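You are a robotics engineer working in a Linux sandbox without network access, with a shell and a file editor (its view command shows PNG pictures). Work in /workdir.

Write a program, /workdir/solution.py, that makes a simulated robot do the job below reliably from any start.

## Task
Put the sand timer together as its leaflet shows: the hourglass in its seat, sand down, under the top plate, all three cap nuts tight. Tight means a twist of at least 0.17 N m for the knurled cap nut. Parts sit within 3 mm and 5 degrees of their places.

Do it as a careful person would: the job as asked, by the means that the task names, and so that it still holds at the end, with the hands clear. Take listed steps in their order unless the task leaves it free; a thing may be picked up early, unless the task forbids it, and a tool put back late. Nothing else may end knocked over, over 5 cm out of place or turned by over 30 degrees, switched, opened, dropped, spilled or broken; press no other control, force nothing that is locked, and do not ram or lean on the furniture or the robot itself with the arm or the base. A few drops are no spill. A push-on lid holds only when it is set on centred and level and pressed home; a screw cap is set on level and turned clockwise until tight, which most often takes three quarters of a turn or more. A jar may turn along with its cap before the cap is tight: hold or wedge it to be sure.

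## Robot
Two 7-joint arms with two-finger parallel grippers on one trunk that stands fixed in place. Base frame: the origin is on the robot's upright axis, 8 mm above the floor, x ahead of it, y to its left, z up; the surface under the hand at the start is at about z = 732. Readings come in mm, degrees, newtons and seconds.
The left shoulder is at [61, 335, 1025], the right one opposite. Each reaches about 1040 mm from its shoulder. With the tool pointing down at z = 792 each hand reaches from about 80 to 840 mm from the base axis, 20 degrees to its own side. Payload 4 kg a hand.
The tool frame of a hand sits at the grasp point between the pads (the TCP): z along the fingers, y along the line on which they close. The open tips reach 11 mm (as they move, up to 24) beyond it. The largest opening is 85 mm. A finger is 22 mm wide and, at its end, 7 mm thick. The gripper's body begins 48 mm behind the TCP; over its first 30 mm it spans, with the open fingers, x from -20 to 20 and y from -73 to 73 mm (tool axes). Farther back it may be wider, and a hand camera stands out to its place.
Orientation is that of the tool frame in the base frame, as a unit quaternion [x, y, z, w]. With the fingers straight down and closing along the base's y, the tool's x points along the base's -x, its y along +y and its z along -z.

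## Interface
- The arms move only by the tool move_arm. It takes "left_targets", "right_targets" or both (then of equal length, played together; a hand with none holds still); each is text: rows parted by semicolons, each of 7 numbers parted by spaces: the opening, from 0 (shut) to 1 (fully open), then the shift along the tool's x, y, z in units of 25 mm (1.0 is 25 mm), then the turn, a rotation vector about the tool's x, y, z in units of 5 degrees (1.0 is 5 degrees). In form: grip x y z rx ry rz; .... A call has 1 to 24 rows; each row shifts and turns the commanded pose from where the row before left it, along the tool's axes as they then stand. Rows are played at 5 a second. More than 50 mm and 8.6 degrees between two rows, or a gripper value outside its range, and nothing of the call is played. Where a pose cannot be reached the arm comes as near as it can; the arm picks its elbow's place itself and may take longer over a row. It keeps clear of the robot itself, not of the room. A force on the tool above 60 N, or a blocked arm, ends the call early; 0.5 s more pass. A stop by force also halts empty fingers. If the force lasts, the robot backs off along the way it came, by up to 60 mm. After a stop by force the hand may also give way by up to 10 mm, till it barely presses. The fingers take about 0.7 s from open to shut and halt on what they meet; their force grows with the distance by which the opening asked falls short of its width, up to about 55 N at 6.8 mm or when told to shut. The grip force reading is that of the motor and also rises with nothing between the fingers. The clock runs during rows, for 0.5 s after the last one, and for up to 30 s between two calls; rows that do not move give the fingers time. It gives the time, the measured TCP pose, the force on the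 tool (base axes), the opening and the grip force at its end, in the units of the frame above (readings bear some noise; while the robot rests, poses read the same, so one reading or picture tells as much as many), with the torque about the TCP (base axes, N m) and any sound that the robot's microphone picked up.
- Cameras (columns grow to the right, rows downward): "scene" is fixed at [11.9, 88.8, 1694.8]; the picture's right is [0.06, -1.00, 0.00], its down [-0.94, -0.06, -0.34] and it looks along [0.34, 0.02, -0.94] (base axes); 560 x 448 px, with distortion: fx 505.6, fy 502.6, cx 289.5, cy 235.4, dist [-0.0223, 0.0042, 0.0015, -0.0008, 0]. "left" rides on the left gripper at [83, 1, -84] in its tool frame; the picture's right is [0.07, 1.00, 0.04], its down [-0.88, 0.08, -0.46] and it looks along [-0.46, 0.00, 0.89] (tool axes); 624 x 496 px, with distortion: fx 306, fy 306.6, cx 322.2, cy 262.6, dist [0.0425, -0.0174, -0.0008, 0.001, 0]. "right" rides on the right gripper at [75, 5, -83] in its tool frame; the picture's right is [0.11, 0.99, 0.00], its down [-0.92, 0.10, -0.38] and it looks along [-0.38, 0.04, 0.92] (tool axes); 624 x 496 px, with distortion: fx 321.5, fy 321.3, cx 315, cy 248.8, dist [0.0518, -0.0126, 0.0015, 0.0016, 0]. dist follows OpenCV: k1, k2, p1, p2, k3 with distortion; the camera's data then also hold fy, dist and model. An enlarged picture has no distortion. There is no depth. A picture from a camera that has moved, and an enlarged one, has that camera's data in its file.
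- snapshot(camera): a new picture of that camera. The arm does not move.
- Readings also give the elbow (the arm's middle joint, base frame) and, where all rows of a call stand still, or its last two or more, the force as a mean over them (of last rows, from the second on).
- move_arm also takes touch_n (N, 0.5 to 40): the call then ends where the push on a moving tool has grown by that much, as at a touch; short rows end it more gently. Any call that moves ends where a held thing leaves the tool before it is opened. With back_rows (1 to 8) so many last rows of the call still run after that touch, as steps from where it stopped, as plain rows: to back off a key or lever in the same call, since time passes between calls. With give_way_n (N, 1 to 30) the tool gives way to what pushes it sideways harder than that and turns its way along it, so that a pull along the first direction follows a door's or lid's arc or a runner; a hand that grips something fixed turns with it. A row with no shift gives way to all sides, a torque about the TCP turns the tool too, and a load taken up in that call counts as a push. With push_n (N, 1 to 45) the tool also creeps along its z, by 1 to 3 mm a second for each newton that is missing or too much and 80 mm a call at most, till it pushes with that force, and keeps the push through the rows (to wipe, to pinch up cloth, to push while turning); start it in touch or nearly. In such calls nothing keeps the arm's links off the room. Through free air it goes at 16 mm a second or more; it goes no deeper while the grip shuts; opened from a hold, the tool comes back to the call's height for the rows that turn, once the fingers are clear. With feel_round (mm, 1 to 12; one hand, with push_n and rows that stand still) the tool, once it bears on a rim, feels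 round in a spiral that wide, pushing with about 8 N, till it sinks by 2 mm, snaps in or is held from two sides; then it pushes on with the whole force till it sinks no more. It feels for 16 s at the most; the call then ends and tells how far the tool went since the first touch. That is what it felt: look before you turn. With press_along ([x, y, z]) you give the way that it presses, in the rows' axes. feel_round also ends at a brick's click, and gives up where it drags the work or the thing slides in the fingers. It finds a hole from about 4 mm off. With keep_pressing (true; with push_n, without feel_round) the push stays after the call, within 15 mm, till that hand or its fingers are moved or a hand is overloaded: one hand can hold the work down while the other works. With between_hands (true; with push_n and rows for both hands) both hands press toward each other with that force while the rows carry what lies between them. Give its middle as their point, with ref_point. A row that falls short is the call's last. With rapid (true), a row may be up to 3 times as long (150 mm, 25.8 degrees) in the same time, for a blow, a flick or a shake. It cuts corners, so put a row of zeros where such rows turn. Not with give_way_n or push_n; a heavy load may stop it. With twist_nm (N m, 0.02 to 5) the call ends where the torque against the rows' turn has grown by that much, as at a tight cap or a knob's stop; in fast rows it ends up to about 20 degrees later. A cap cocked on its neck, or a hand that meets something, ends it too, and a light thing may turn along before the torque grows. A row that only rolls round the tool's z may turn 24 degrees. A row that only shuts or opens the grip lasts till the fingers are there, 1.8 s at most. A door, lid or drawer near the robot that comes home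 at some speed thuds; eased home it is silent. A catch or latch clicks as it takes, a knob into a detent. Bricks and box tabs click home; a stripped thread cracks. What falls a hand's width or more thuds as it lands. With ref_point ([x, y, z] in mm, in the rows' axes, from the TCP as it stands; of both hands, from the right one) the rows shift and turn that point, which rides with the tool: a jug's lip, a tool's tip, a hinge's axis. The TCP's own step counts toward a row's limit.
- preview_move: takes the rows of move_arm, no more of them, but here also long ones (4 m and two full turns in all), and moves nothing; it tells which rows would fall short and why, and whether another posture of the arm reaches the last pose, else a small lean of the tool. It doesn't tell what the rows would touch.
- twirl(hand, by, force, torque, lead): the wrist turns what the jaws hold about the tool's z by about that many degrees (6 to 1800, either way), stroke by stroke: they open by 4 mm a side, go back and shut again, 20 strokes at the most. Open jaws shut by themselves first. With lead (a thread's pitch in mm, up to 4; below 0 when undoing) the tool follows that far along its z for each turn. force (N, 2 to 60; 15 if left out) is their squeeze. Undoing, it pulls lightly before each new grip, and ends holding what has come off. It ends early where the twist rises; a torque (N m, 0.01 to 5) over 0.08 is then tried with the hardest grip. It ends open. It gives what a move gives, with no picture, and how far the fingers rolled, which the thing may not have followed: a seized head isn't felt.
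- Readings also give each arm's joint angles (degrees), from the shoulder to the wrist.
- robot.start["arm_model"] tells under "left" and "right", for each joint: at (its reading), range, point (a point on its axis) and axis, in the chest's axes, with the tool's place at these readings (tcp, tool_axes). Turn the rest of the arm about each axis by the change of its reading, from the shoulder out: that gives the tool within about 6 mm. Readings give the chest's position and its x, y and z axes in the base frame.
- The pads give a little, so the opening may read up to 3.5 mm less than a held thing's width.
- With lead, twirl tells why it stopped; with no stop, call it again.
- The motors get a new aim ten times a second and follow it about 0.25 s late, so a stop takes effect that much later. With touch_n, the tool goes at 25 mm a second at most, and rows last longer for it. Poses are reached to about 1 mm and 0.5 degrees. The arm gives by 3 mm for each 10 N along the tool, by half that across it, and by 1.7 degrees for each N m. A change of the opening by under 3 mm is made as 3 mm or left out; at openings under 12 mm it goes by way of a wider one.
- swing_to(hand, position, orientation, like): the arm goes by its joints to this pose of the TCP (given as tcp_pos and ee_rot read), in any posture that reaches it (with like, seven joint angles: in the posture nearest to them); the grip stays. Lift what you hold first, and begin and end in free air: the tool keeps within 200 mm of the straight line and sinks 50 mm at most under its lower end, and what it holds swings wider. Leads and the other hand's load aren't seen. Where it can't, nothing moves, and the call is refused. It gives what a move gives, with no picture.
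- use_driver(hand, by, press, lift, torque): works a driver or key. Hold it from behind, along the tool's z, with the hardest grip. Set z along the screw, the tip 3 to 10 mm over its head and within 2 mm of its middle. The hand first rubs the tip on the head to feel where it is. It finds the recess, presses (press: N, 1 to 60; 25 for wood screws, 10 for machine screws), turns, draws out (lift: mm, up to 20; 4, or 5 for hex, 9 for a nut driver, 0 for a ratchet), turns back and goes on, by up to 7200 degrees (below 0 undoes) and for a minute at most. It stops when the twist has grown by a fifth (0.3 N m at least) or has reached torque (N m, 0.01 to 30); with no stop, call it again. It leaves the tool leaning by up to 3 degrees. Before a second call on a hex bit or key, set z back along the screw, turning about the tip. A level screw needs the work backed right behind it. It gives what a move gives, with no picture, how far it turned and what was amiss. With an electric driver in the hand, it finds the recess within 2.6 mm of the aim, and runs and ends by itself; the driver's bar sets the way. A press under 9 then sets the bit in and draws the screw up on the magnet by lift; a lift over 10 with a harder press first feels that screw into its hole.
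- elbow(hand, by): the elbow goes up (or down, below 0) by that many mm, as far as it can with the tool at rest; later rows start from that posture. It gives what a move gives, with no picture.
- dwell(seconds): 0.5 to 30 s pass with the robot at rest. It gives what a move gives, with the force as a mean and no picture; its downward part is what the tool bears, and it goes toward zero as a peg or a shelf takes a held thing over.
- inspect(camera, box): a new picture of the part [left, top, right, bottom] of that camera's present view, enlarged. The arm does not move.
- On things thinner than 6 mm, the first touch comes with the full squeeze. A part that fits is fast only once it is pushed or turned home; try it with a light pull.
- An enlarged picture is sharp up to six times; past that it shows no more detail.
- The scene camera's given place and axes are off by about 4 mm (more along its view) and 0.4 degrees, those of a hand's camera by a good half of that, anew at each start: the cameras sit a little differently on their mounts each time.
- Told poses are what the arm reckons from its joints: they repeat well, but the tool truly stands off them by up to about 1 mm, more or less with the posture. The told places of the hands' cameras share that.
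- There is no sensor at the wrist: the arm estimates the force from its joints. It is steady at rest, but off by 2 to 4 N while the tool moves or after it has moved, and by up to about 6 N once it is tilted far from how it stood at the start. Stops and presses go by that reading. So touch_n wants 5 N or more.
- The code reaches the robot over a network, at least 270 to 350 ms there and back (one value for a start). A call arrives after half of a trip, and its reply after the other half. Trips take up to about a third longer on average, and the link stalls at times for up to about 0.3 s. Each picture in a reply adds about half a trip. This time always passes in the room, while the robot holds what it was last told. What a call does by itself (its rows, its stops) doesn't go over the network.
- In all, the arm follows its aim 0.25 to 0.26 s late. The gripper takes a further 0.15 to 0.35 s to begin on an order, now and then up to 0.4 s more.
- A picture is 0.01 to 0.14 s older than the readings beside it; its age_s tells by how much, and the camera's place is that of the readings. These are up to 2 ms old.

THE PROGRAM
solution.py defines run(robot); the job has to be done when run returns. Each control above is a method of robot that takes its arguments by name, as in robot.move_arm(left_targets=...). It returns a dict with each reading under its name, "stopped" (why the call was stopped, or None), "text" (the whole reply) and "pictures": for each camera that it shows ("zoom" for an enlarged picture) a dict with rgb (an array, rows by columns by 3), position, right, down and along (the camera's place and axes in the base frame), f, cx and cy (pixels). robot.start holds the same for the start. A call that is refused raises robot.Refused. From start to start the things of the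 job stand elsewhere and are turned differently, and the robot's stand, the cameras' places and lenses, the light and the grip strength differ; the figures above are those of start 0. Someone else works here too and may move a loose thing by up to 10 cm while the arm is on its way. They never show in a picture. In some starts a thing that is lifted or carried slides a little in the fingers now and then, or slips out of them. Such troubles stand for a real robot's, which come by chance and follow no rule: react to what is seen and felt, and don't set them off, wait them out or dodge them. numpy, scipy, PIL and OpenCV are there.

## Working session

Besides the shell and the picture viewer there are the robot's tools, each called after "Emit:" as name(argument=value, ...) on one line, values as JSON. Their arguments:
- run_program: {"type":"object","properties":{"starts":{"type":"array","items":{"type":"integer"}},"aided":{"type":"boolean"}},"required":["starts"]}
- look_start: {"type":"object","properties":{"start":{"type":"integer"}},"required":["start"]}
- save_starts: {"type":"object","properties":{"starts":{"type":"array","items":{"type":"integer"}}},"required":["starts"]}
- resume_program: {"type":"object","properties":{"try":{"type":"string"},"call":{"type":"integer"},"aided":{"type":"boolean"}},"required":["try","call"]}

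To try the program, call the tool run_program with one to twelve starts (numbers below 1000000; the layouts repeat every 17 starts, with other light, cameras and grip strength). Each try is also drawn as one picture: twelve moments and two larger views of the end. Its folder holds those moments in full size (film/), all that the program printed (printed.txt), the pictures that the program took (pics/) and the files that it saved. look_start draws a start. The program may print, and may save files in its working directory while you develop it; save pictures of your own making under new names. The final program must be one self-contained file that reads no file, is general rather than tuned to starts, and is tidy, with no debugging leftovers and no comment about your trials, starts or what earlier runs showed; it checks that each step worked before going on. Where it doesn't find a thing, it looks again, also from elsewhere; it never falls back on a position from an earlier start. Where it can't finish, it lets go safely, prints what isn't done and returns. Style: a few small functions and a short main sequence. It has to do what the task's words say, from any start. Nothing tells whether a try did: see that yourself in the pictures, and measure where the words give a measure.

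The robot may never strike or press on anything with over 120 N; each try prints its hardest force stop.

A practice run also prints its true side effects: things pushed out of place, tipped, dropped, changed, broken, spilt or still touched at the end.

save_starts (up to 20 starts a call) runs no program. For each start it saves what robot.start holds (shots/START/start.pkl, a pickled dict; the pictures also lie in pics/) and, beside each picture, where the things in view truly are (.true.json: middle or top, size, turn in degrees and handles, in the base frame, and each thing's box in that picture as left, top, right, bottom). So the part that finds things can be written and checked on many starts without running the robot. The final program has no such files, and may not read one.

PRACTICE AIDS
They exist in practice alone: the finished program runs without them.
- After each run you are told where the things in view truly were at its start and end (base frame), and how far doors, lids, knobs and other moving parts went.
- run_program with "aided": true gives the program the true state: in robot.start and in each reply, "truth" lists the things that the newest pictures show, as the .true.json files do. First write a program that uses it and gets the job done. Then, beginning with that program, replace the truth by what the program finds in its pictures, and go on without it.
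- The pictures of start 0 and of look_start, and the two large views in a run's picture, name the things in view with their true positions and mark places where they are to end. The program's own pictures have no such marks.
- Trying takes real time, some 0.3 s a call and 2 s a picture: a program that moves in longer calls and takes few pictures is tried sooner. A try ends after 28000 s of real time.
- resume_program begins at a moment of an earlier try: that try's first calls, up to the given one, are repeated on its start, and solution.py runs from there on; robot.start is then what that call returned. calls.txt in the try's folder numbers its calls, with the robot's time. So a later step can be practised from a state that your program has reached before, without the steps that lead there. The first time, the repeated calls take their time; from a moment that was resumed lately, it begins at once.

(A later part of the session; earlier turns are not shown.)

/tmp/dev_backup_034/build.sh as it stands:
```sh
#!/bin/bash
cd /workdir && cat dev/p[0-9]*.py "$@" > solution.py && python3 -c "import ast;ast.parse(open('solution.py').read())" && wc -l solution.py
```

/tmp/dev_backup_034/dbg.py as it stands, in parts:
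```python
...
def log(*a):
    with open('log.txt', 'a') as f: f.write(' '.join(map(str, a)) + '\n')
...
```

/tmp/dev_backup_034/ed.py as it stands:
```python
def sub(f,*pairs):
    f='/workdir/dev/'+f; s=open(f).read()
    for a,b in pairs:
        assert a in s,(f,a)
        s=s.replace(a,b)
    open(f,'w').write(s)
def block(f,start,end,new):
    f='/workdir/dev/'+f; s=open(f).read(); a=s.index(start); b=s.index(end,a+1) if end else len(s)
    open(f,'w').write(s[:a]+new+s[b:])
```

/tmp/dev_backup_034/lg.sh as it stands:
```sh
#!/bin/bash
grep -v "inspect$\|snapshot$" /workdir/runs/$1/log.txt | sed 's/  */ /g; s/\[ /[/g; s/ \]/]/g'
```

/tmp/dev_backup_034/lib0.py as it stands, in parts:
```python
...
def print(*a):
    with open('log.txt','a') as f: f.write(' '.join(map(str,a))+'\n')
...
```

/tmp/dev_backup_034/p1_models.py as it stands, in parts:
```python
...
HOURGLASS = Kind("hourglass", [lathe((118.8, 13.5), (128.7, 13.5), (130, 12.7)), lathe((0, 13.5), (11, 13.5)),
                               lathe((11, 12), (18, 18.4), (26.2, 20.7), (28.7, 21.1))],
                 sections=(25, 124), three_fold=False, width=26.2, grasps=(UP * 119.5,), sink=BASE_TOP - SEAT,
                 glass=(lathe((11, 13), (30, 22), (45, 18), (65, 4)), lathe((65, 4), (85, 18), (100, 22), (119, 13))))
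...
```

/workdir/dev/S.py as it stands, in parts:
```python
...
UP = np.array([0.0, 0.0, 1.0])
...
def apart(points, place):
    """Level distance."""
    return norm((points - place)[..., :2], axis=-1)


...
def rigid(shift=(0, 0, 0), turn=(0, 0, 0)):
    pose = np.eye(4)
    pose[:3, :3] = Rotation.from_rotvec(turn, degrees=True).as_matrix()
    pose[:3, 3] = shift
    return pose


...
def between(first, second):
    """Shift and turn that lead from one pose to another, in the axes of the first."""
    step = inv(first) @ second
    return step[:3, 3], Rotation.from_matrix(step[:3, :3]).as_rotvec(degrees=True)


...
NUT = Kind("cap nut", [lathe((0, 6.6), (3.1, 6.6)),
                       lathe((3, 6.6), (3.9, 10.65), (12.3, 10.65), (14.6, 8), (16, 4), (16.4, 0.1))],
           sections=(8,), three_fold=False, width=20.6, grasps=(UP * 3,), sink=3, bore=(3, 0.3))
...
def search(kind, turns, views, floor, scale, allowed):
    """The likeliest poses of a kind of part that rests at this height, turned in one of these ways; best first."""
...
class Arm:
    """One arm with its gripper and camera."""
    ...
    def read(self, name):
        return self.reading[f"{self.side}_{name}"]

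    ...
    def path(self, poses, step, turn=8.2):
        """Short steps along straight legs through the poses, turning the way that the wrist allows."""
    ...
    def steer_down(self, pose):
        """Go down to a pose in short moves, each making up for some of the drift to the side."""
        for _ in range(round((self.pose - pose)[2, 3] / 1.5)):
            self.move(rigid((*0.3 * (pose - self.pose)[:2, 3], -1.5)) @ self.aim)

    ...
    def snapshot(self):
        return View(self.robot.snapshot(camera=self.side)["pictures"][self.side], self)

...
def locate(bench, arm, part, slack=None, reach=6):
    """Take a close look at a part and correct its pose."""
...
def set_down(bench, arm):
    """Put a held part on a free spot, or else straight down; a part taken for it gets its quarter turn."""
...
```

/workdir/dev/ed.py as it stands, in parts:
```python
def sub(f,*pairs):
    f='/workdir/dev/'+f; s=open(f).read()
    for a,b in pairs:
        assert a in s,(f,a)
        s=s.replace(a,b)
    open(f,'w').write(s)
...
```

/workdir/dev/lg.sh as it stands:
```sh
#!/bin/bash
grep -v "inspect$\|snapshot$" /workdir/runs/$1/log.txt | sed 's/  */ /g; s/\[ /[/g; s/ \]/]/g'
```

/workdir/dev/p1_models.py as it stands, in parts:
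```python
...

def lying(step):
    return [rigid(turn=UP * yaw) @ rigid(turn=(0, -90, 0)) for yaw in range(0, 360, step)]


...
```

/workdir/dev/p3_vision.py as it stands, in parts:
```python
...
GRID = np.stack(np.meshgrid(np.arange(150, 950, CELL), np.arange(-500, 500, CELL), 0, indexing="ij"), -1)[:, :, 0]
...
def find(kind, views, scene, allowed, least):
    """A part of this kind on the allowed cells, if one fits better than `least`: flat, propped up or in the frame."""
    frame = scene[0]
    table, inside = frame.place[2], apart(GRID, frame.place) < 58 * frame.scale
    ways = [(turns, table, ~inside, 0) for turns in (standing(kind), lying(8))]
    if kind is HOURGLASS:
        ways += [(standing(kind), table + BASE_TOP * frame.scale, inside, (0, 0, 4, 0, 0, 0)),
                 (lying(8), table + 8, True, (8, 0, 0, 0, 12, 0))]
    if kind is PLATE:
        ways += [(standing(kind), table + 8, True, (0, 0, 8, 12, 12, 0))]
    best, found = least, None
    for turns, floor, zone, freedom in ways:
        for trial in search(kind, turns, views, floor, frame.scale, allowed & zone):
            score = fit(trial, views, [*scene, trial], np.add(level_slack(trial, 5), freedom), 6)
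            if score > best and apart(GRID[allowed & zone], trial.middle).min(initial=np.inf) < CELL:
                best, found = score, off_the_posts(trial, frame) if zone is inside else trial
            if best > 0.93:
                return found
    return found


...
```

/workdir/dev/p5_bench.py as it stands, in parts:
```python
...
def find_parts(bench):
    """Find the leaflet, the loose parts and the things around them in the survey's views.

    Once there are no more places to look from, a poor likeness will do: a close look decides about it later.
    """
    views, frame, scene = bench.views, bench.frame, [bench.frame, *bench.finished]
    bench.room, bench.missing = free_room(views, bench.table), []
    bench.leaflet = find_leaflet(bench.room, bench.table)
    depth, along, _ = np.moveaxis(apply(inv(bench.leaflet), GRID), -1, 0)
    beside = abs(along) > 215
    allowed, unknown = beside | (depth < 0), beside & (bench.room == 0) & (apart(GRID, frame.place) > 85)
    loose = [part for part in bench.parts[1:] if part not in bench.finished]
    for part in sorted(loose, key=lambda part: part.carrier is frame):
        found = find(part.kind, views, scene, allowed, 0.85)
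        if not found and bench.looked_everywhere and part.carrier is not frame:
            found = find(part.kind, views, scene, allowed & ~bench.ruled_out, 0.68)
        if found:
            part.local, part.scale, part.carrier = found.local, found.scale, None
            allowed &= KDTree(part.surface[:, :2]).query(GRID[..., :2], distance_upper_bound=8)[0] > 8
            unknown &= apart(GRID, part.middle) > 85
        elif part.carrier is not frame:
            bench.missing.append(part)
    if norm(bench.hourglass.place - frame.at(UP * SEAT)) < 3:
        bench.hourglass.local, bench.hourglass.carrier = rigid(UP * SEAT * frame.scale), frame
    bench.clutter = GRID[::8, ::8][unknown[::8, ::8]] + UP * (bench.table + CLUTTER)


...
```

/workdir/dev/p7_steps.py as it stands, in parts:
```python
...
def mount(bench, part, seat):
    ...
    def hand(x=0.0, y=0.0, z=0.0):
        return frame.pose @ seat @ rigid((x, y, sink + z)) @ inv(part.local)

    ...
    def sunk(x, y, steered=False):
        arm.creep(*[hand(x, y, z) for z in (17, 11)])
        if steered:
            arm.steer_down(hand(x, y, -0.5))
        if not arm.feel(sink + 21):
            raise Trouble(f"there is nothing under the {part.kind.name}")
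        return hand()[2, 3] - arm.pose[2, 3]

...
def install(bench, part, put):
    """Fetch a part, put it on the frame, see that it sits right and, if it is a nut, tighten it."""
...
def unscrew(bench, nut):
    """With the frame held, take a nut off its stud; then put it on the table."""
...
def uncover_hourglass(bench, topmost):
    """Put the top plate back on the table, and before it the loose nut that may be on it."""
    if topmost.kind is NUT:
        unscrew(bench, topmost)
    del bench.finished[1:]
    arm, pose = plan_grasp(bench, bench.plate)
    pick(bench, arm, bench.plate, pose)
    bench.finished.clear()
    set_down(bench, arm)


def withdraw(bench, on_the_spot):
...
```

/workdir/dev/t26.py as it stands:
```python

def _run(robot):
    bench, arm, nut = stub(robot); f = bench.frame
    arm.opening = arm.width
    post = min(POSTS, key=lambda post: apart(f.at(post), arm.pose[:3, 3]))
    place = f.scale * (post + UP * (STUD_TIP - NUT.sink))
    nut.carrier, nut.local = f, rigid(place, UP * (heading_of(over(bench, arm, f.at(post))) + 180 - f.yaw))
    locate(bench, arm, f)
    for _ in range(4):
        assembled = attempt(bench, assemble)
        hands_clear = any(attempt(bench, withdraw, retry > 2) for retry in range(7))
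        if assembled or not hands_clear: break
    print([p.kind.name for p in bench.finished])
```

```bash
cd /workdir && cat > /tmp/e2.py <<'EOF'
import sys; sys.path.insert(0,'/workdir/dev')
from ed import *
sub('p1_models.py',
('''def lying(step):
    return [rigid(turn=UP * yaw) @ rigid(turn=(0, -90, 0)) for''','''def lying(step, dip=0):
    return [rigid(turn=UP * yaw) @ rigid(turn=(0, -90 - dip, 0)) for'''))
sub('p3_vision.py',
('''(0, 0, 4, 0, 0, 0)),
''','''(0, 0, 4, 0, 0, 0)),
                 (lying(8, dip=14), table, apart(GRID, frame.place) < 95, 0),    # fallen out, its foot on the base
'''))
sub('p5_bench.py',
('''        found = find(part.kind, views, scene, allowed, 0.85)
        if not found and bench.looked_everywhere and part.carrier is not frame:''',
'''        on_the_posts = part.carrier is frame and part.kind is not HOURGLASS
        found = find(part.kind, views, scene, allowed, 0.85)
        if not found and bench.looked_everywhere and not on_the_posts:'''),
('''        elif part.carrier is not frame:''','''        elif not on_the_posts:'''))
sub('p7_steps.py',
('''    del bench.finished[1:]
''',''),
('''    bench.finished.clear()
    set_down(bench, arm)
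''','''    bench.finished.clear()
    bench.room[apart(GRID, bench.frame.place) < 230] = 0    # without the plate the hourglass may fall this far
    set_down(bench, arm)
'''))
EOF
python3 /tmp/e2.py; dev/build.sh dev/stub111.py dev/dbg.py dev/t26.py
```

```text
1358 solution.py
```

Emit:
resume_program(try="037_start111", call=179)

```text
start 111: the program ran to its end; ended at 2079 s after 539 calls; force stops 0; side effects: none; picture: runs/044_start111/film.png
truly, at the start (base frame, mm): sand timer frame middle [530.0, -42.0, 826.0], turned 66.0 degrees; hourglass middle [392.0, -64.0, 811.0], turned -117.0 degrees; three-armed top plate middle [487.0, 122.0, 750.0], turned -42.0 degrees; knurled cap nut middle [308.0, 70.0, 752.0], turned 132.0 degrees; knurled cap nut middle [330.0, -211.0, 752.0], turned -93.0 degrees; knurled cap nut middle [397.0, -172.0, 752.0], turned 167.0 degrees; demo reel box middle [352.0, 207.0, 751.0], turned 5.0 degrees; yellow video plug middle [474.0, -410.0, 750.0], turned -110.0 degrees; leaflet middle [728.0, -69.0, 877.0], turned -83.0 degrees; business card box middle [466.0, 295.0, 752.0], turned -16.0 degrees; yellow video lead middle [373.0, -466.0, 747.0]; red mailer right inner wall middle [524.0, 408.0, 745.0], turned to 0.0 degrees (shut 90.0, open 0.0); red mailer right front ear middle [405.0, 421.0, 745.0], turned to -0.0 degrees (shut 90.0, open 0.0); yellow video plug middle [497.0, -563.0, 750.0], turned -121.0 degrees; red mailer right wall top middle [504.0, 436.0, 745.0], turned to 0.0 degrees (shut 90.0, open 0.0)
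truly, at the end (base frame, mm): sand timer frame middle [534.0, -39.0, 826.0], turned 70.0 degrees; hourglass middle [534.0, -39.0, 824.0], turned 116.0 degrees; three-armed top plate middle [541.0, -34.0, 893.0], turned -50.0 degrees; knurled cap nut middle [496.0, -26.0, 908.0], turned -2.0 degrees; knurled cap nut middle [542.0, -80.0, 908.0], turned 151.0 degrees; knurled cap nut middle [565.0, -13.0, 908.0], turned -48.0 degrees; red mailer front wall middle [332.0, 521.0, 745.0], turned to 0.0 degrees (shut 90.0, open 0.0); yellow video lead middle [373.0, -466.0, 747.0]; red mailer middle [406.0, 573.0, 745.0], turned -54.0 degrees; white sound lead middle [377.0, -606.0, 746.0]; red mailer right front ear middle [405.0, 421.0, 745.0], turned to -0.0 degrees (shut 90.0, open 0.0); white sound plug middle [447.0, -627.0, 750.0], turned -149.0 degrees; yellow video plug middle [497.0, -563.0, 750.0], turned -121.0 degrees; red mailer right outer wall middle [483.0, 465.0, 745.0], turned to -0.0 degrees (shut 90.0, open 0.0); yellow video plug middle [474.0, -410.0, 750.0], turned -110.0 degrees; red mailer right wall top middle [504.0, 436.0, 745.0], turned to 0.0 degrees (shut 90.0, open 0.0)
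truly, parts that move: red mailer right inner wall turns from 90 (shut) to 0 (open) degrees: 0 at the start, 0 to 0 on the way, 0 at the end; red mailer right front ear turns from 90 (shut) to 0 (open) degrees: -0 at the start, -0 to -0 on the way, -0 at the end; red mailer right wall top turns from 90 (shut) to 0 (open) degrees: 0 at the start, 0 to 0 on the way, 0 at the end; red mailer front wall turns from 90 (shut) to 0 (open) degrees: 0 at the start, 0 to 0 on the way, 0 at the end; red mailer right outer wall turns from 90 (shut) to 0 (open) degrees: -0 at the start, -0 to -0 on the way, -0 at the end; red mailer back wall turns from 90 (shut) to 0 (open) degrees: -0 at the start, -0 to -0 on the way, -0 at the end; red mailer left front ear turns from 90 (shut) to 0 (open) degrees: -0 at the start, -0 to -0 on the way, -0 at the end; red mailer left outer wall turns from 90 (shut) to 0 (open) degrees: -0 at the start, -0 to -0 on the way, -0 at the end
Trouble: the top plate did not lie on the posts and was taken off again.
Trouble: it found no way there; nothing moved.
Trouble: the cap nut is not where it was expected.
['hourglass', 'top plate', 'cap nut', 'cap nut', 'cap nut']
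```

```bash
cd /workdir && dev/lg.sh 044_start111 > /tmp/l.txt; grep -n "PRINT\|EXAM\|FIT hourglass\|screw r\|screw l\|FEEL\|on_the_thread\|REFUSED\|FIT top plate 1" /tmp/l.txt | sed 's/_run>assemble>//' | cut -c1-250 | head -90; grep -n -B6 -A3 "REFUSED" /tmp/l.txt | sed 's/_run>assemble>//' | cut -c1-220
```

```text
27: FIT top plate 1 q0.99 d [0. 0.1 4.] [1.2 3.2 -0.5] at [0. 0.1 147.] -85.9 s1.031
50:46 uncover_hourglass>unscrew>screw r t477 [537.7, -81.6, 934.2] h33.2 l0.1 F [-1.0, -1.6, -2.5] w 32.0 0.0 q7 -15.4 ez 1335.1 fingers rolled: -2.0 strokes: 2 stopped: the twist at the wrist rose to the torque asked for
65: FEEL [0.9 -0.1 18.3] [-0.1 -0. 0.2]
75: FIT top plate 1 q0.72 d [1.1 -0.5 0.] [0. 0. 1.9] at [-1. -0.7 143.] 156.9 s1.031
90: FEEL [0.6 -0.6 18.6] [0.1 0.6 0.3]
94:PRINT Trouble: the top plate did not lie on the posts and was taken off again.
122: FIT hourglass 8 q1.00 d [0. -4. -3.6] [-1.3 0. 0.] at [523.8 -29.2 791.7] -132.0 s1.031
124: EXAM hourglass up 0 [478.7 -78.4 775.1] axis [-0.7 -0.7 -0.2] 0.98 0.06 0.06 0.13 0.13 0.04 0.07 0.16 0.00 0.06 0.13 0.18 0.06 0.08
137: FIT hourglass 1 q0.87 d [-0. 0.7 -2.9] [0.3 0. 0.] at [526. -29.7 792.] -132.0 s1.031
152: FEEL [-16.9 0.6 4.8] [-0.1 0.1 -0.3]
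159:140 examine>make_way>park>swing swing_to REFUSED it found no way there; nothing moved
160: EXAM hourglass up 1 [570. -220. 810.9] axis [-0. -0. 1.]
161:PRINT Trouble: it found no way there; nothing moved.
181: FIT hourglass 8 q0.98 d [-1.3 -1.2 0.] [0. 0. 0.7] at [571.2 -223.7 743.9] 0.7 s1.031
187: EXAM hourglass up 1 [570.1 -223.7 810.9] axis [0. 0. 1.] 1.00 1.00 0.22 0.19 0.02 0.00 0.00 0.00 0.32 0.03 0.00 0.00 0.00 0.03
194: FIT hourglass 1 q1.00 d [-0. 0.2 0.] [0. 0. 1.4] at [570.2 -223.9 743.9] -163.6 s1.031
205: FIT hourglass held 1 q1.00 d [-0.6 0.1 -0.2] [0.1 0.3 0.] at [-0.1 0.9 147.1] -154.1 s1.031
210: FIT hourglass held 1 q1.00 d [0.2 -0. 0.3] [0.1 -0.1 -0.] at [-0.3 0.9 146.8] -154.0 s1.031
216: FEEL [-0.3 0. 15.5] [0.2 0.1 -0.2]
221: FIT hourglass 1 q1.00 d [0.3 -0.5 0.] [0. 0. 0.8] at [-0.4 -0.4 12.8] -152.8 s1.031
223: EXAM top plate up 1 [311.3 -98.9 750.4] axis [0. 0. 1.] 1.00 0.26 0.17 0.06 0.16 0.17 0.17 0.16 0.19 0.05 0.13 0.17 0.17 0.16 bore 0.000
231: FIT top plate 1 q0.92 d [0.7 0.3 0.] [0. 0. -0.1] at [311. -99.6 743.9] -136.8 s1.031
250: FEEL [-0.3 -0.2 31.8] [0.3 0.3 0.4]
255: FIT top plate 1 q1.00 d [0.1 -0. 0.] [0. 0. -0.] at [-0.1 -0.1 143.] 156.2 s1.031
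256: FIT top plate 1 q1.00 d [-0.1 0. 0.6] [0. -0. -0.] at [-0. -0. 143.6] 156.2 s1.031
258: EXAM cap nut up 1 [330.7 -210.5 752.4] axis [0. 0. 1.] 0.89 0.89 0.57 0.52 0.51 0.48 0.43 0.53 0.60 0.65 0.60 0.45 0.49 0.56 bore 0.000
285: FEEL [-0.2 0.2 11.6] [0. -0.1 -0.3]
301: FEEL [-0.8 -0.3 13.3] [0. 0. -0.2]
307: FIT top plate 1 q1.00 d [-0.1 0.1 0.3] [0.3 0. 0.] at [0.1 -0. 143.3] 156.4 s1.031
330:278 tighten>screw r t1031 [537.8, -82.1, 931.4] h-152.6 l0.4 F [0.0, -0.4, -1.2] w 32.5 0.0 q7 -162.5 ez 1348.8 fingers rolled: 900.0 strokes: 6
341:286 tighten>screw r t1107 [536.6, -81.9, 927.4] h-151.8 l-0.2 F [-1.1, -0.8, -0.9] w 32.5 0.1 q7 -161.6 ez 1347.8 fingers rolled: 900.0 strokes: 6
352:294 tighten>screw r t1188 [537.2, -82.4, 927.4] h-20.6 l0.0 F [-0.7, -1.3, -0.4] w 32.5 0.2 q7 -46.1 ez 1361.1 fingers rolled: 815.0 strokes: 7 stopped: the twist at the wrist rose to the torque asked for
353:295 tighten>screw r t1200 [537.4, -82.2, 927.7] h-23.4 l0.2 F [-1.9, 0.0, 0.0] w 32.0 0.0 q7 -48.6 ez 1362.1 fingers rolled: 1.0 strokes: 2 stopped: the twist at the wrist rose to the torque asked for
365: EXAM cap nut up 1 [385.6 29. 752.4] axis [0. 0. 1.] 1.00 1.00 0.41 0.44 0.45 0.50 0.42 0.45 0.50 0.52 0.38 0.54 0.38 0.44 bore 0.000
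391: FEEL [0.4 0.5 11.4] [0.4 -0.1 0.1]
408: FEEL [-0.1 -0.6 12.9] [0.4 0. 0.]
436:361 tighten>screw r t1375 [493.5, -22.5, 932.3] h-144.8 l-0.3 F [-1.4, -0.7, -1.5] w 32.5 0.0 q7 -161.9 ez 1351.1 fingers rolled: 900.0 strokes: 6
447:369 tighten>screw r t1452 [494.7, -23.1, 928.9] h-144.9 l-0.6 F [-1.2, 0.6, -1.5] w 32.5 0.0 q7 -160.9 ez 1351.1 fingers rolled: 900.0 strokes: 6
458:377 tighten>screw r t1534 [494.6, -23.5, 928.7] h-29.0 l-0.5 F [-1.7, -0.7, -1.6] w 32.5 0.1 q7 -58.4 ez 1364.0 fingers rolled: 841.0 strokes: 7 stopped: the twist at the wrist rose to the torque asked for
459:378 tighten>screw r t1546 [493.3, -22.4, 929.2] h-30.1 l-0.3 F [-0.9, -1.5, -0.9] w 32.5 0.0 q7 -59.8 ez 1364.0 fingers rolled: 0.0 strokes: 2 stopped: the twist at the wrist rose to the torque asked for
471: EXAM cap nut up 1 [473.5 -198.2 752.4] axis [0. 0. 1.] 1.00 1.00 0.42 0.49 0.44 0.39 0.39 0.45 0.40 0.57 0.47 0.39 0.44 0.45 bore 0.000
493:PRINT Trouble: the cap nut is not where it was expected.
499: FEEL [0.1 1. 22.4] [-0.2 -0.1 0.]
525: EXAM cap nut up 1 [451.6 119.9 752.4] axis [0. 0. 1.] 1.00 1.00 0.41 0.45 0.48 0.40 0.44 0.48 0.44 0.48 0.51 0.48 0.43 0.42 bore 0.000
551: FEEL [0.2 -0.4 11.4] [-0.1 -0.2 0.2]
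567: FEEL [-1.1 -0.2 13.1] [0.1 -0.2 0.2]
595:495 tighten>screw r t1852 [566.1, -13.2, 930.8] h-140.5 l-0.6 F [-0.6, -0.7, 0.1] w 32.0 0.1 q7 -159.9 ez 1318.9 fingers rolled: 810.0 strokes: 6
605:502 tighten>screw r t1923 [565.4, -13.5, 931.4] h-141.0 l-0.3 F [-0.8, -0.6, -1.5] w 32.0 0.0 q7 -158.8 ez 1315.9 fingers rolled: 810.0 strokes: 6
615:509 tighten>screw r t1995 [565.4, -12.8, 928.8] h-140.7 l-0.2 F [-0.6, -2.4, -0.4] w 32.0 0.1 q7 -158.7 ez 1313.1 fingers rolled: 810.0 strokes: 6
625:516 tighten>screw r t2033 [565.5, -13.2, 927.7] h-24.1 l0.1 F [-0.7, 0.0, -1.0] w 32.0 0.2 q7 -53.7 ez 1324.9 fingers rolled: 206.0 strokes: 4 stopped: the twist at the wrist rose to the torque asked for
626:517 tighten>screw r t2045 [565.8, -13.9, 927.7] h-31.0 l0.1 F [-0.6, -0.3, -1.9] w 32.0 0.0 q7 -59.8 ez 1325.0 fingers rolled: 2.0 strokes: 2 stopped: the twist at the wrist rose to the torque asked for
647:PRINT ['hourglass', 'top plate', 'cap nut', 'cap nut', 'cap nut']
153-134 set_down>let_go>jaws l t686 [552.7, -218.0, 886.2] h-6.6 l74.1 F [1.6, 2.3, 0.8] w 38.1 0.1 q7 33.0 ez 1221.9
154-135 set_down>let_go>reaches preview_move every row is in reach
155-136 set_down>let_go l t689 [475.3, -209.1, 908.7] h-6.6 l74.1 F [1.3, 2.9, -1.0] w 38.1 0.0 q7 32.0 ez 1255.1
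156-137 examine>make_way>park l t690 [475.7, -208.9, 989.1] h-6.6 l73.8 F [1.1, 2.0, -1.7] w 38.1 0.0 q7 43.0 ez 1306.9
157-138 examine>make_way>park>reaches preview_move every row is in reach
158-139 examine>make_way>park l t698 [377.7, 520.6, 1081.7] h60.0 l-0.1 F [0.6, -0.4, 0.6] w 38.1 0.0 q7 105.6 ez 1344.9
159:140 examine>make_way>park>swing swing_to REFUSED it found no way there; nothing moved
160- EXAM hourglass up 1 [570. -220. 810.9] axis [-0. -0. 1.]
161-PRINT Trouble: it found no way there; nothing moved.
162-141 _run>withdraw>let_go>jaws r t701 [379.5, -520.4, 1080.0] h-60.1 l-0.0 F [-2.6, -1.0, -1.1] w 84.8 0.1 q7 -27.8 ez 1440.9
```

```bash
cd /workdir && sed -n '286,301p;484,499p;556,567p' /tmp/l.txt | sed 's/_run>assemble>//; s/ q7.*ez [0-9.]*//' | cut -c1-170
```

```text
243 put_nut>mount>look r t916 [538.3, -80.4, 957.7] h27.5 l0.2 F [0.4, -1.1, -0.7] w 21.6 53.5
 FIT frame 1 q1.00 d [-0.1 0.1 0.] [0. 0. 0.] at [533.5 -40.2 743.9] -83.7 s1.031
 FIT cap nut held 1 q1.00 d [-0.5 -0.1 0.] [0. 0. 0.] at [-0. 0.2 26.1] -152.4 s1.031
246 put_nut>mount>sunk>creep>guarded r t919 [538.1, -81.3, 950.6] h28.0 l0.2 F [0.3, -1.9, -0.4] w 21.6 54.0
 ERR [0. 0.3 0.3] [0.1 0. -0.1]
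247 put_nut>mount>sunk>creep>guarded r t920 [537.0, -80.7, 944.6] h28.0 l0.1 F [-0.2, -2.4, -1.1] w 21.6 53.6
 ERR [-0.7 -0.7 0.3] [0. -0.1 -0.1]
248 put_nut>mount>sunk>steer_down r t921 [538.4, -81.1, 943.8] h28.0 l0.1 F [-0.5, -2.3, -1.2] w 21.6 53.4
249 put_nut>mount>sunk>steer_down r t922 [538.2, -81.1, 942.6] h28.0 l0.1 F [-0.6, -2.5, -1.6] w 21.6 53.3
250 put_nut>mount>sunk>steer_down r t924 [537.7, -80.9, 940.8] h28.0 l0.2 F [-0.1, -2.2, -1.6] w 21.6 53.7
251 put_nut>mount>sunk>steer_down r t924 [537.8, -80.9, 939.7] h28.0 l0.1 F [-0.1, -2.2, -1.8] w 21.6 53.6
252 put_nut>mount>sunk>steer_down r t926 [537.8, -80.9, 938.0] h28.0 l0.2 F [-0.4, -2.3, -1.7] w 21.6 53.6
253 put_nut>mount>sunk>steer_down r t927 [537.6, -80.7, 936.8] h28.0 l0.1 F [-0.4, -1.9, -1.9] w 21.6 53.5
254 put_nut>mount>sunk>steer_down r t928 [537.7, -80.6, 935.3] h28.0 l0.1 F [-0.2, -1.4, -1.8] w 21.6 53.7
255 put_nut>mount>sunk>feel r t930 [537.1, -81.1, 931.6] h28.1 l0.2 F [-0.2, -0.9, -0.4] w 21.6 53.6 stopped in row 6 (right hand): TOUCH t
 FEEL [-0.8 -0.3 13.3] [0. 0. -0.2]
399 pick>creep>guarded r t1590 [472.7, -198.8, 770.1] h15.1 l0.0 F [-1.9, -1.2, 1.0] w 39.3 0.0
 ERR [-0. 0.2 0.4] [0.1 0. 0.4]
400 pick>jaws r t1592 [472.9, -198.7, 770.4] h15.1 l0.0 F [-1.5, -1.5, 1.3] w 21.2 53.3
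401 pick r t1594 [472.8, -198.7, 820.6] h15.1 l0.0 F [-0.4, -0.4, -0.8] w 21.2 53.7
402 put_nut>travel>guarded r t1608 [556.6, -29.7, 970.2] h-45.2 l-0.1 F [-1.6, -0.4, -0.1] w 21.2 53.6
403 put_nut>travel>guarded r t1610 [564.3, -14.0, 960.2] h-50.9 l-0.3 F [-0.9, 0.6, -1.1] w 21.2 53.5
404 put_nut>mount>look r t1611 [564.4, -14.3, 959.1] h-50.9 l-0.3 F [-0.8, 0.2, -0.5] w 21.2 54.2
 FIT frame 1 q1.00 d [0.1 -0.7 0.] [0. 0. 0.1] at [532.9 -39.7 743.9] -80.5 s1.031
 FIT cap nut held 1 q0.48 d [2.3 0.2 0.] [0. 0. -0.] at [-2.5 0. 26.5] 129.5 s1.031
PRINT Trouble: the cap nut is not where it was expected.
407 _run>withdraw>set_down>free_spots>reaches preview_move every row is in reach
408 _run>withdraw>set_down>travel>guarded r t1624 [448.8, 120.4, 826.4] h48.9 l0.2 F [-1.9, -1.6, -0.9] w 21.2 53.7
409 _run>withdraw>set_down>creep>guarded r t1627 [450.9, 119.6, 789.9] h48.8 l-0.1 F [-1.8, 1.0, -0.8] w 21.2 53.6
 ERR [0.1 0.8 0.5] [-0.2 -0.1 0.]
410 _run>withdraw>set_down>let_go>feel r t1631 [451.1, 119.5, 768.0] h48.8 l-0.1 F [-1.9, -1.0, 1.3] w 21.2 53.9 stopped in row 17 (right hand): TOUCH 
 FEEL [0.1 1. 22.4] [-0.2 -0.1 0.]
 ERR [-0.8 0.5 -0.4] [0.2 0.1 -0.3]
465 put_nut>mount>sunk>creep>guarded r t1746 [566.1, -14.7, 945.1] h-50.9 l-0.0 F [-1.2, 0.0, -2.1] w 21.2 53.5
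 ERR [0.3 -0.2 0.6] [-0.2 -0.4 0.2]
466 put_nut>mount>sunk>steer_down r t1747 [566.5, -14.6, 944.6] h-50.9 l0.0 F [-1.1, -0.2, -1.7] w 21.2 53.6
467 put_nut>mount>sunk>steer_down r t1748 [566.4, -14.2, 942.8] h-50.9 l0.0 F [-1.2, -1.2, -1.6] w 21.2 54.0
468 put_nut>mount>sunk>steer_down r t1749 [566.3, -15.2, 940.9] h-50.9 l0.0 F [-0.9, -1.0, -1.8] w 21.2 53.7
469 put_nut>mount>sunk>steer_down r t1750 [566.1, -14.7, 939.5] h-50.9 l0.0 F [-0.8, -1.1, -1.6] w 21.2 53.7
470 put_nut>mount>sunk>steer_down r t1752 [566.2, -14.6, 938.1] h-50.9 l0.0 F [-1.1, -1.1, -1.9] w 21.2 54.0
471 put_nut>mount>sunk>steer_down r t1753 [566.2, -14.6, 936.4] h-50.9 l0.0 F [-1.1, -1.7, -2.0] w 21.2 53.9
472 put_nut>mount>sunk>steer_down r t1754 [565.8, -14.5, 935.1] h-50.9 l0.0 F [-0.6, -1.6, -1.7] w 21.2 53.0
473 put_nut>mount>sunk>feel r t1756 [565.3, -13.7, 932.6] h-50.9 l0.2 F [0.5, 0.5, -1.0] w 21.2 53.4 stopped in row 6 (right hand): TOUCH t
 FEEL [-1.1 -0.2 13.1] [0.1 -0.2 0.2]
```

```bash
cd /workdir && python3 - <<'EOF'
import sys; sys.path.insert(0,'/workdir/dev')
from ed import *
sub('p7_steps.py',('arm.steer_down(hand(x, y, -0.5))','arm.steer_down(hand(x, y, -2.5))'))
EOF
cat > dev/t30.py <<'EOF'

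# ==== experiment: put the first nut on and take it off again, steered and not
_steer = Arm.steer_down
class Done(Exception): pass
N = [0]
def steer(self, pose):
    if N[0] % 2 == 0: _steer(self, pose); log('   STEERED', between(pose, self.pose)[0], self.read('wrist_force'))
Arm.steer_down = steer
_mount = mount
def tr(bench): return {t['name'][-5:]: t for t in bench.robot.snapshot(camera=bench.worker.side).get('truth', [])}
def mount(bench, part, seat):
    if part.kind is not NUT: return _mount(bench, part, seat)
    a = tr(bench); _mount(bench, part, seat); s0 = (bench.frame.pose @ seat)[:3, 3]; y0 = bench.frame.yaw
    locate(bench, bench.worker, bench.frame); b = tr(bench)
    log('STAT', 'steer' if N[0] % 2 == 0 else 'plain', 'stud %.2f' % apart((bench.frame.pose @ seat)[:3, 3], s0), 'yaw %.1f' % (bench.frame.yaw - y0),
        'glass', (b['glass']['yaw'] - a['glass']['yaw']) if 'glass' in a and 'glass' in b else None)
    N[0] += 1
def tighten(bench, nut):
    unscrew(bench, nut)
    if N[0] >= 10: raise Done
    install(bench, nut, put_nut)
__run = _run
def _run(robot):
    try: __run(robot)
    except Done: pass
ATTEMPTS = 8
EOF
dev/build.sh dev/dbg.py dev/t30.py
```

```text
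1353 solution.py
```

Emit:
run_program(starts=[111,103,105,108], aided=true)

```text
start 111: the program ran to its end; ended at 2212 s after 1044 calls; force stops 0; side effects: none; picture: runs/045_start111/film.png
truly, at the start (base frame, mm): sand timer frame middle [530.0, -42.0, 826.0], turned 66.0 degrees; hourglass middle [392.0, -64.0, 811.0], turned -117.0 degrees; three-armed top plate middle [487.0, 122.0, 750.0], turned -42.0 degrees; knurled cap nut middle [308.0, 70.0, 752.0], turned 132.0 degrees; knurled cap nut middle [330.0, -211.0, 752.0], turned -93.0 degrees; knurled cap nut middle [397.0, -172.0, 752.0], turned 167.0 degrees; demo reel box middle [352.0, 207.0, 751.0], turned 5.0 degrees; yellow video plug middle [474.0, -410.0, 750.0], turned -110.0 degrees; leaflet middle [728.0, -69.0, 877.0], turned -83.0 degrees; business card box middle [466.0, 295.0, 752.0], turned -16.0 degrees; yellow video lead middle [373.0, -466.0, 747.0]; red mailer right inner wall middle [524.0, 408.0, 745.0], turned to 0.0 degrees (shut 90.0, open 0.0); red mailer right front ear middle [405.0, 421.0, 745.0], turned to -0.0 degrees (shut 90.0, open 0.0); yellow video plug middle [497.0, -563.0, 750.0], turned -121.0 degrees; red mailer right wall top middle [504.0, 436.0, 745.0], turned to 0.0 degrees (shut 90.0, open 0.0)
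truly, at the end (base frame, mm): sand timer frame middle [546.0, -34.0, 826.0], turned 109.0 degrees; hourglass middle [546.0, -33.0, 824.0], turned -31.0 degrees; three-armed top plate middle [547.0, -26.0, 893.0], turned -10.0 degrees; knurled cap nut middle [394.0, -9.0, 752.0], turned 112.0 degrees; knurled cap nut middle [513.0, -205.0, 752.0], turned -89.0 degrees; knurled cap nut middle [329.0, -9.0, 752.0], turned -27.0 degrees; yellow video plug middle [474.0, -410.0, 750.0], turned -110.0 degrees; leaflet middle [728.0, -69.0, 877.0], turned -83.0 degrees; yellow video lead middle [373.0, -466.0, 747.0]; red mailer front wall middle [332.0, 521.0, 745.0], turned to 0.0 degrees (shut 90.0, open 0.0); red mailer middle [406.0, 573.0, 745.0], turned -54.0 degrees; red mailer right front ear middle [405.0, 421.0, 745.0], turned to -0.0 degrees (shut 90.0, open 0.0); red mailer right outer wall middle [483.0, 465.0, 745.0], turned to -0.0 degrees (shut 90.0, open 0.0); red mailer right wall top middle [504.0, 436.0, 745.0], turned to 0.0 degrees (shut 90.0, open 0.0); yellow video plug middle [497.0, -563.0, 750.0], turned -121.0 degrees; red mailer right back ear middle [551.0, 525.0, 745.0], turned to 0.0 degrees (shut 90.0, open 0.0)
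truly, parts that move: red mailer right inner wall turns from 90 (shut) to 0 (open) degrees: 0 at the start, 0 to 0 on the way, 0 at the end; red mailer right front ear turns from 90 (shut) to 0 (open) degrees: -0 at the start, -0 to -0 on the way, -0 at the end; red mailer right wall top turns from 90 (shut) to 0 (open) degrees: 0 at the start, 0 to 0 on the way, 0 at the end; red mailer right outer wall turns from 90 (shut) to 0 (open) degrees: -0 at the start, -0 to -0 on the way, -0 at the end; red mailer front wall turns from 90 (shut) to 0 (open) degrees: 0 at the start, 0 to 0 on the way, 0 at the end; red mailer right back ear turns from 90 (shut) to 0 (open) degrees: 0 at the start, 0 to 0 on the way, 0 at the end; red mailer back wall turns from 90 (shut) to 0 (open) degrees: -0 at the start, -0 to -0 on the way, -0 at the end
Trouble: the right arm did not arrive: stopped in row 12 (right hand): the held thing left the tool; the commanded pose is now the measured one.
Trouble: the cap nut is not where it was expected.
Trouble: the right arm did not arrive: stopped in row 5 (right hand): the held thing left the tool; the commanded pose is now the measured one.
Trouble: the right arm did not arrive: stopped in row 23 (right hand): the held thing left the tool; the commanded pose is now the measured one.
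Trouble: the right arm did not arrive: stopped in row 3 (right hand): the held thing left the tool; the commanded pose is now the measured one.

start 103: the program ran to its end; ended at 1828 s after 870 calls; force stops 0; side effects: none; picture: runs/045_start103/film.png
truly, at the start (base frame, mm): sand timer frame middle [485.0, -51.0, 808.0], turned -90.0 degrees; hourglass middle [628.0, -76.0, 794.0], turned 174.0 degrees; three-armed top plate middle [393.0, 46.0, 737.0], turned 122.0 degrees; knurled cap nut middle [618.0, 87.0, 739.0], turned 113.0 degrees; knurled cap nut middle [356.0, -38.0, 739.0], turned -122.0 degrees; knurled cap nut middle [397.0, -203.0, 739.0], turned 157.0 degrees; business card box middle [485.0, 342.0, 739.0], turned 37.0 degrees; demo reel box middle [338.0, 330.0, 740.0], turned 43.0 degrees; yellow video plug middle [614.0, -435.0, 737.0], turned -76.0 degrees; red mailer right inner wall middle [451.0, 448.0, 733.0], turned to 0.0 degrees (shut 90.0, open 0.0); yellow video lead middle [491.0, -481.0, 734.0]; yellow video plug middle [596.0, -471.0, 737.0], turned -73.0 degrees; leaflet middle [821.0, -30.0, 864.0], turned -78.0 degrees; red mailer right wall top middle [441.0, 481.0, 733.0], turned to 0.0 degrees (shut 90.0, open 0.0); white sound plug middle [585.0, -507.0, 737.0], turned -51.0 degrees; red mailer right outer wall middle [430.0, 515.0, 733.0], turned to -0.0 degrees (shut 90.0, open 0.0)
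truly, at the end (base frame, mm): sand timer frame middle [506.0, -36.0, 808.0], turned -39.0 degrees; hourglass middle [506.0, -36.0, 806.0], turned -64.0 degrees; three-armed top plate middle [509.0, -44.0, 871.0], turned -159.0 degrees; knurled cap nut middle [618.0, 87.0, 739.0], turned 113.0 degrees; knurled cap nut middle [370.0, 79.0, 739.0], turned -141.0 degrees; knurled cap nut middle [613.0, -250.0, 739.0], turned 134.0 degrees; demo reel box middle [338.0, 330.0, 740.0], turned 43.0 degrees; business card box middle [485.0, 342.0, 739.0], turned 37.0 degrees; red mailer right front ear middle [342.0, 496.0, 733.0], turned to -0.0 degrees (shut 90.0, open 0.0); red mailer right outer wall middle [430.0, 515.0, 733.0], turned to -0.0 degrees (shut 90.0, open 0.0); red mailer right wall top middle [441.0, 481.0, 733.0], turned to 0.0 degrees (shut 90.0, open 0.0); red mailer right inner wall middle [451.0, 448.0, 733.0], turned to 0.0 degrees (shut 90.0, open 0.0)
truly, parts that move: red mailer right inner wall turns from 90 (shut) to 0 (open) degrees: 0 at the start, 0 to 0 on the way, 0 at the end; red mailer right wall top turns from 90 (shut) to 0 (open) degrees: 0 at the start, 0 to 0 on the way, 0 at the end; red mailer right outer wall turns from 90 (shut) to 0 (open) degrees: -0 at the start, -0 to -0 on the way, -0 at the end; red mailer right front ear turns from 90 (shut) to 0 (open) degrees: -0 at the start, -0 to -0 on the way, -0 at the end; red mailer front wall turns from 90 (shut) to 0 (open) degrees: 0 at the start, 0 to 0 on the way, 0 at the end; red mailer right back ear turns from 90 (shut) to 0 (open) degrees: 0 at the start, 0 to 0 on the way, 0 at the end; red mailer back wall turns from 90 (shut) to 0 (open) degrees: -0 at the start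, -0 to -0 on the way, -0 at the end
Trouble: the cap nut is not where it was expected.

start 105: the program ran to its end; ended at 1931 s after 941 calls; force stops 0; side effects: none; picture: runs/045_start105/film.png
truly, at the start (base frame, mm): sand timer frame middle [474.0, -15.0, 819.0], turned 21.0 degrees; hourglass middle [448.0, -194.0, 805.0], turned 98.0 degrees; three-armed top plate middle [491.0, 139.0, 746.0], turned 75.0 degrees; knurled cap nut middle [330.0, 22.0, 748.0], turned 158.0 degrees; knurled cap nut middle [362.0, -51.0, 748.0], turned -88.0 degrees; knurled cap nut middle [345.0, -150.0, 748.0], turned -140.0 degrees; business card box middle [493.0, 408.0, 748.0], turned 17.0 degrees; demo reel box middle [335.0, 404.0, 747.0], turned 26.0 degrees; red mailer right inner wall middle [506.0, 527.0, 741.0], turned to 0.0 degrees (shut 90.0, open 0.0); yellow video plug middle [435.0, -321.0, 746.0], turned -78.0 degrees; red mailer right wall top middle [492.0, 559.0, 741.0], turned to 0.0 degrees (shut 90.0, open 0.0); yellow video plug middle [486.0, -390.0, 746.0], turned -68.0 degrees; yellow video lead middle [349.0, -394.0, 744.0]; red mailer right outer wall middle [479.0, 591.0, 741.0], turned to -0.0 degrees (shut 90.0, open 0.0); red mailer right front ear middle [392.0, 565.0, 741.0], turned to -0.0 degrees (shut 90.0, open 0.0); white sound plug middle [474.0, -450.0, 745.0], turned -102.0 degrees
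truly, at the end (base frame, mm): sand timer frame middle [491.0, -1.0, 819.0], turned 78.0 degrees; hourglass middle [491.0, -1.0, 817.0], turned 140.0 degrees; three-armed top plate middle [483.0, 1.0, 885.0], turned 79.0 degrees; knurled cap nut middle [357.0, 205.0, 748.0], turned 165.0 degrees; knurled cap nut middle [362.0, -51.0, 748.0], turned -88.0 degrees; knurled cap nut middle [371.0, 115.0, 748.0], turned -110.0 degrees; demo reel box middle [335.0, 404.0, 747.0], turned 26.0 degrees; business card box middle [493.0, 408.0, 748.0], turned 17.0 degrees; red mailer right front ear middle [392.0, 565.0, 741.0], turned to -0.0 degrees (shut 90.0, open 0.0); red mailer right wall top middle [492.0, 559.0, 741.0], turned to 0.0 degrees (shut 90.0, open 0.0); red mailer right outer wall middle [479.0, 591.0, 741.0], turned to -0.0 degrees (shut 90.0, open 0.0); red mailer right inner wall middle [506.0, 527.0, 741.0], turned to 0.0 degrees (shut 90.0, open 0.0); leaflet middle [734.0, -46.0, 872.0], turned -92.0 degrees
truly, parts that move: red mailer right inner wall turns from 90 (shut) to 0 (open) degrees: 0 at the start, 0 to 0 on the way, 0 at the end; red mailer right wall top turns from 90 (shut) to 0 (open) degrees: 0 at the start, 0 to 0 on the way, 0 at the end; red mailer right outer wall turns from 90 (shut) to 0 (open) degrees: -0 at the start, -0 to -0 on the way, -0 at the end; red mailer right front ear turns from 90 (shut) to 0 (open) degrees: -0 at the start, -0 to -0 on the way, -0 at the end; red mailer front wall turns from 90 (shut) to 0 (open) degrees: 0 at the start, 0 to 0 on the way, 0 at the end; red mailer right back ear turns from 90 (shut) to 0 (open) degrees: 0 at the start, 0 to 0 on the way, 0 at the end
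Trouble: the cap nut is not where it was expected.
Trouble: the cap nut is not where it was expected.
Trouble: the cap nut is not where it was expected.

start 108: the program ran to its end; ended at 2478 s after 1161 calls; force stops 0; side effects: none; picture: runs/045_start108/film.png
truly, at the start (base frame, mm): 
truly, at the end (base frame, mm): 
truly, parts that move: red mailer right inner wall turns from 90 (shut) to 0 (open) degrees: 0 at the start, 0 to 0 on the way, 0 at the end; red mailer right wall top turns from 90 (shut) to 0 (open) degrees: 0 at the start, 0 to 0 on the way, 0 at the end; red mailer right outer wall turns from 90 (shut) to 0 (open) degrees: -0 at the start, -0 to -0 on the way, -0 at the end; red mailer right back ear turns from 90 (shut) to 0 (open) degrees: 0 at the start, 0 to 0 on the way, 0 at the end; red mailer right lid wing turns from 90 (shut) to 0 (open) degrees: 0 at the start, 0 to 0 on the way, 0 at the end; red mailer right front ear turns from 90 (shut) to 0 (open) degrees: -0 at the start, -0 to -0 on the way, -0 at the end; red mailer back wall turns from 90 (shut) to 0 (open) degrees: -0 at the start, -0 to -0 on the way, -0 at the end
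Trouble: the right arm did not arrive: stopped in row 11 (right hand): the held thing left the tool; the commanded pose is now the measured one.
Trouble: the top plate is not where it was expected.
Trouble: the right arm did not arrive: stopped in row 6 (right hand): the held thing left the tool; the commanded pose is now the measured one.
Trouble: the right arm did not arrive: stopped in row 6 (right hand): the held thing left the tool; the commanded pose is now the measured one.
Trouble: the right arm did not arrive: stopped in row 6 (right hand): the held thing left the tool; the commanded pose is now the measured one.
Trouble: the cap nut is not where it was expected.
```

```bash
cd /workdir; for s in 111 103 105 108; do echo == $s; grep -h "^STAT" runs/045_start$s/log.txt | cut -c6- | paste - - ; done; grep -h "unscrew>screw" runs/045_*/log.txt | grep -o "fingers rolled.*" | sort | uniq -c | sort -rn | head -20; grep -h STEERED runs/045_*/log.txt | sed 's/  */ /g' | cut -c10- | paste - - 
```

```text
== 111
steer stud 1.33 yaw -1.4 glass 3.0	plain stud 1.27 yaw -1.3 glass 3.0
steer stud 0.52 yaw -0.2 glass 0.0	plain stud 1.23 yaw 0.3 glass 0.0
steer stud 0.56 yaw -0.2 glass -1.0	plain stud 1.32 yaw -0.7 glass -1.0
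steer stud 0.89 yaw -0.1 glass -1.0	plain stud 0.98 yaw -0.1 glass -1.0
steer stud 0.72 yaw 0.0 glass -1.0	plain stud 0.70 yaw 0.5 glass -1.0
== 103
steer stud 0.51 yaw -0.1 glass 0.0	plain stud 1.17 yaw -0.4 glass 2.0
steer stud 1.08 yaw -0.4 glass 1.0	plain stud 0.22 yaw 0.2 glass -1.0
steer stud 0.66 yaw -0.2 glass 0.0	plain stud 0.12 yaw -0.3 glass 1.0
steer stud 1.01 yaw 0.8 glass 1.0	plain stud 1.08 yaw -0.1 glass 2.0
steer stud 0.13 yaw 0.2 glass 0.0	plain stud 0.38 yaw 0.1 glass 0.0
== 105
steer stud 1.09 yaw -0.6 glass -1.0	plain stud 1.08 yaw 0.5 glass -2.0
steer stud 0.26 yaw 0.2 glass 0.0	plain stud 0.39 yaw 1.1 glass -3.0
steer stud 2.27 yaw -1.7 glass 1.0	plain stud 0.56 yaw -0.3 glass 0.0
steer stud 0.37 yaw 0.8 glass 0.0	plain stud 0.70 yaw 1.2 glass -6.0
steer stud 1.07 yaw 0.4 glass 3.0	plain stud 0.92 yaw 0.1 glass 0.0
== 108
steer stud 0.37 yaw 0.3 glass -1.0	plain stud 0.80 yaw -0.1 glass 0.0
steer stud 0.23 yaw 0.0 glass -1.0	plain stud 1.12 yaw -0.4 glass 0.0
steer stud 0.71 yaw -0.4 glass -1.0	plain stud 0.47 yaw 0.0 glass 0.0
steer stud 0.92 yaw 0.1 glass 0.0	plain stud 0.43 yaw 2.3 glass -4.0
steer stud 1.11 yaw 0.2 glass 0.0	plain stud 3.10 yaw -0.0 glass -2.0
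     28 fingers rolled: -2.0 strokes: 2 stopped: the twist at the wrist rose to the torque asked for
      7 fingers rolled: -3.0 strokes: 2 stopped: the twist at the wrist rose to the torque asked for
      3 fingers rolled: -8.0 strokes: 2 stopped: the twist at the wrist rose to the torque asked for
      1 fingers rolled: -9.0 strokes: 2 stopped: the twist at the wrist rose to the torque asked for
      1 fingers rolled: -380.0 strokes: 3 stopped: it has come off its thread and is still held
      1 fingers rolled: -17.0 strokes: 2 stopped: the twist at the wrist rose to the torque asked for
[-0.16 0.42 0.2 ] [-2.0, -1.0, -0.1]	[-0.05 0.22 0. ] [-1.5, -1.9, 2.8]
[ 0.02 -0.33 -0.4 ] [-1.0, -0.1, 1.0]	[ 0.13 0.25 -0.3 ] [0.1, -1.2, 1.7]
[ 0.06 0.02 -0.3 ] [0.2, -0.4, 2.4]	[ 0.14 -0.16 0.2 ] [-1.5, 2.0, -2.4]
[-0.27 0.03 0.1 ] [-1.6, -0.6, -1.0]	[-0.78 0.74 -0.2 ] [-2.5, 1.4, 1.7]
[-0.26 -0.03 0. ] [-3.0, 0.4, 0.8]	[-0.16 0.33 0.1 ] [-1.8, 1.7, 1.9]
[-0.05 -0.36 -0. ] [1.2, -2.5, -1.3]	[-0.41 -0.03 0.1 ] [0.9, 0.0, -1.1]
[ 0.04 -0.33 -0.8 ] [2.1, 0.2, 0.5]	[ 0.07 0.06 -0.1 ] [-1.1, -0.9, 6.1]
[-0.17 -0.5 -0.1 ] [0.6, 0.1, 1.3]	[-0.38 0.4 -0.7 ] [-1.6, -0.6, 0.7]
[-0.47 -0.19 -0.6 ] [0.0, 0.4, -0.6]	[-0.28 0.18 -1. ] [-2.6, -1.6, -1.9]
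[-0.73 0.04 -0.5 ] [-1.7, -2.4, -0.3]	[-0.51 -0.1 -0.5 ] [-0.4, -1.0, -1.0]
```

```bash
cd /workdir && python3 - <<'EOF'
import re,glob,numpy as np
for f in sorted(glob.glob('runs/045_*/log.txt')):
    L=open(f).read().split('\n'); q=[];z=[]
    for i,l in enumerate(L):
        if 'plate_is_propped' in l and 'inspect' in l:
            m=re.search(r'q([\d.]+) d \[([^\]]*)\]',L[i+1]); q.append(float(m[1])); z.append(float(m[2].split()[2]))
    print(f,len(q),min(q),min(z),max(z))
    for i,l in enumerate(L):
        if 'PRINT' in l and 'expected' in l: print('    ',re.sub(' +',' ',L[i-2][:90]),'|',re.sub(' +',' ',L[i-1][:130]))
EOF
```

```text
runs/045_start103/log.txt 11 0.98 0.09 0.76
     772 assemble>tighten>examine>close_up inspect |  EXAM cap nut up 1 [ 610. -260. 739.58] axis [0. 0. 1.] 0.08 0.10 0.10 0.47 0.42 0.40 0.47 0.46 0.15 0.12 0.50 0.42 0.50 0.
runs/045_start105/log.txt 11 0.97 0.42 0.88
     116 assemble>pick>locate>close_up inspect |  FIT cap nut 1 q0.00 d [-0. 0. 0.] [0. 0. 0.] at [331.7 22.29 741.6 ] -120.0 s0.997
     444 assemble>tighten>examine>close_up inspect |  EXAM cap nut up 1 [350. 200. 749.78] axis [0. 0. 1.] 0.06 0.06 0.43 0.08 0.13 0.46 0.07 0.08 0.50 0.07 0.50 0.44 0.10 0.42
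     553 assemble>tighten>examine>close_up inspect |  EXAM cap nut up 1 [ 470. -180. 749.78] axis [0. 0. 1.] 0.11 0.13 0.11 0.13 0.16 0.15 0.10 0.10 0.07 0.10 0.13 0.10 0.10 0.
runs/045_start108/log.txt 11 0.97 0.31 0.72
     203 assemble>put_plate>mount>look>check_hold>locate>close_up inspect |  FIT top plate held 1 q0.41 d [-1.29 0.39 -0.79] [ 0.03 -1.63 0.48] at [44.37 0.63 27.17] -172.8 s1.080
     838 assemble>tighten>examine>close_up inspect |  EXAM cap nut up 1 [550. -0. 756.65] axis [0. 0. 1.] 0.09 0.09 0.07 0.08 0.12 0.07 0.45 0.29 0.11 0.13 0.46 0.10 0.12 0.50
runs/045_start111/log.txt 12 1.0 0.2 0.76
     159 assemble>pick>locate>close_up inspect |  FIT cap nut 1 q0.00 d [0. 0. 0.] [0. 0. 0.] at [ 397.74 -171.77 744.3 ] -150.0 s1.027
```

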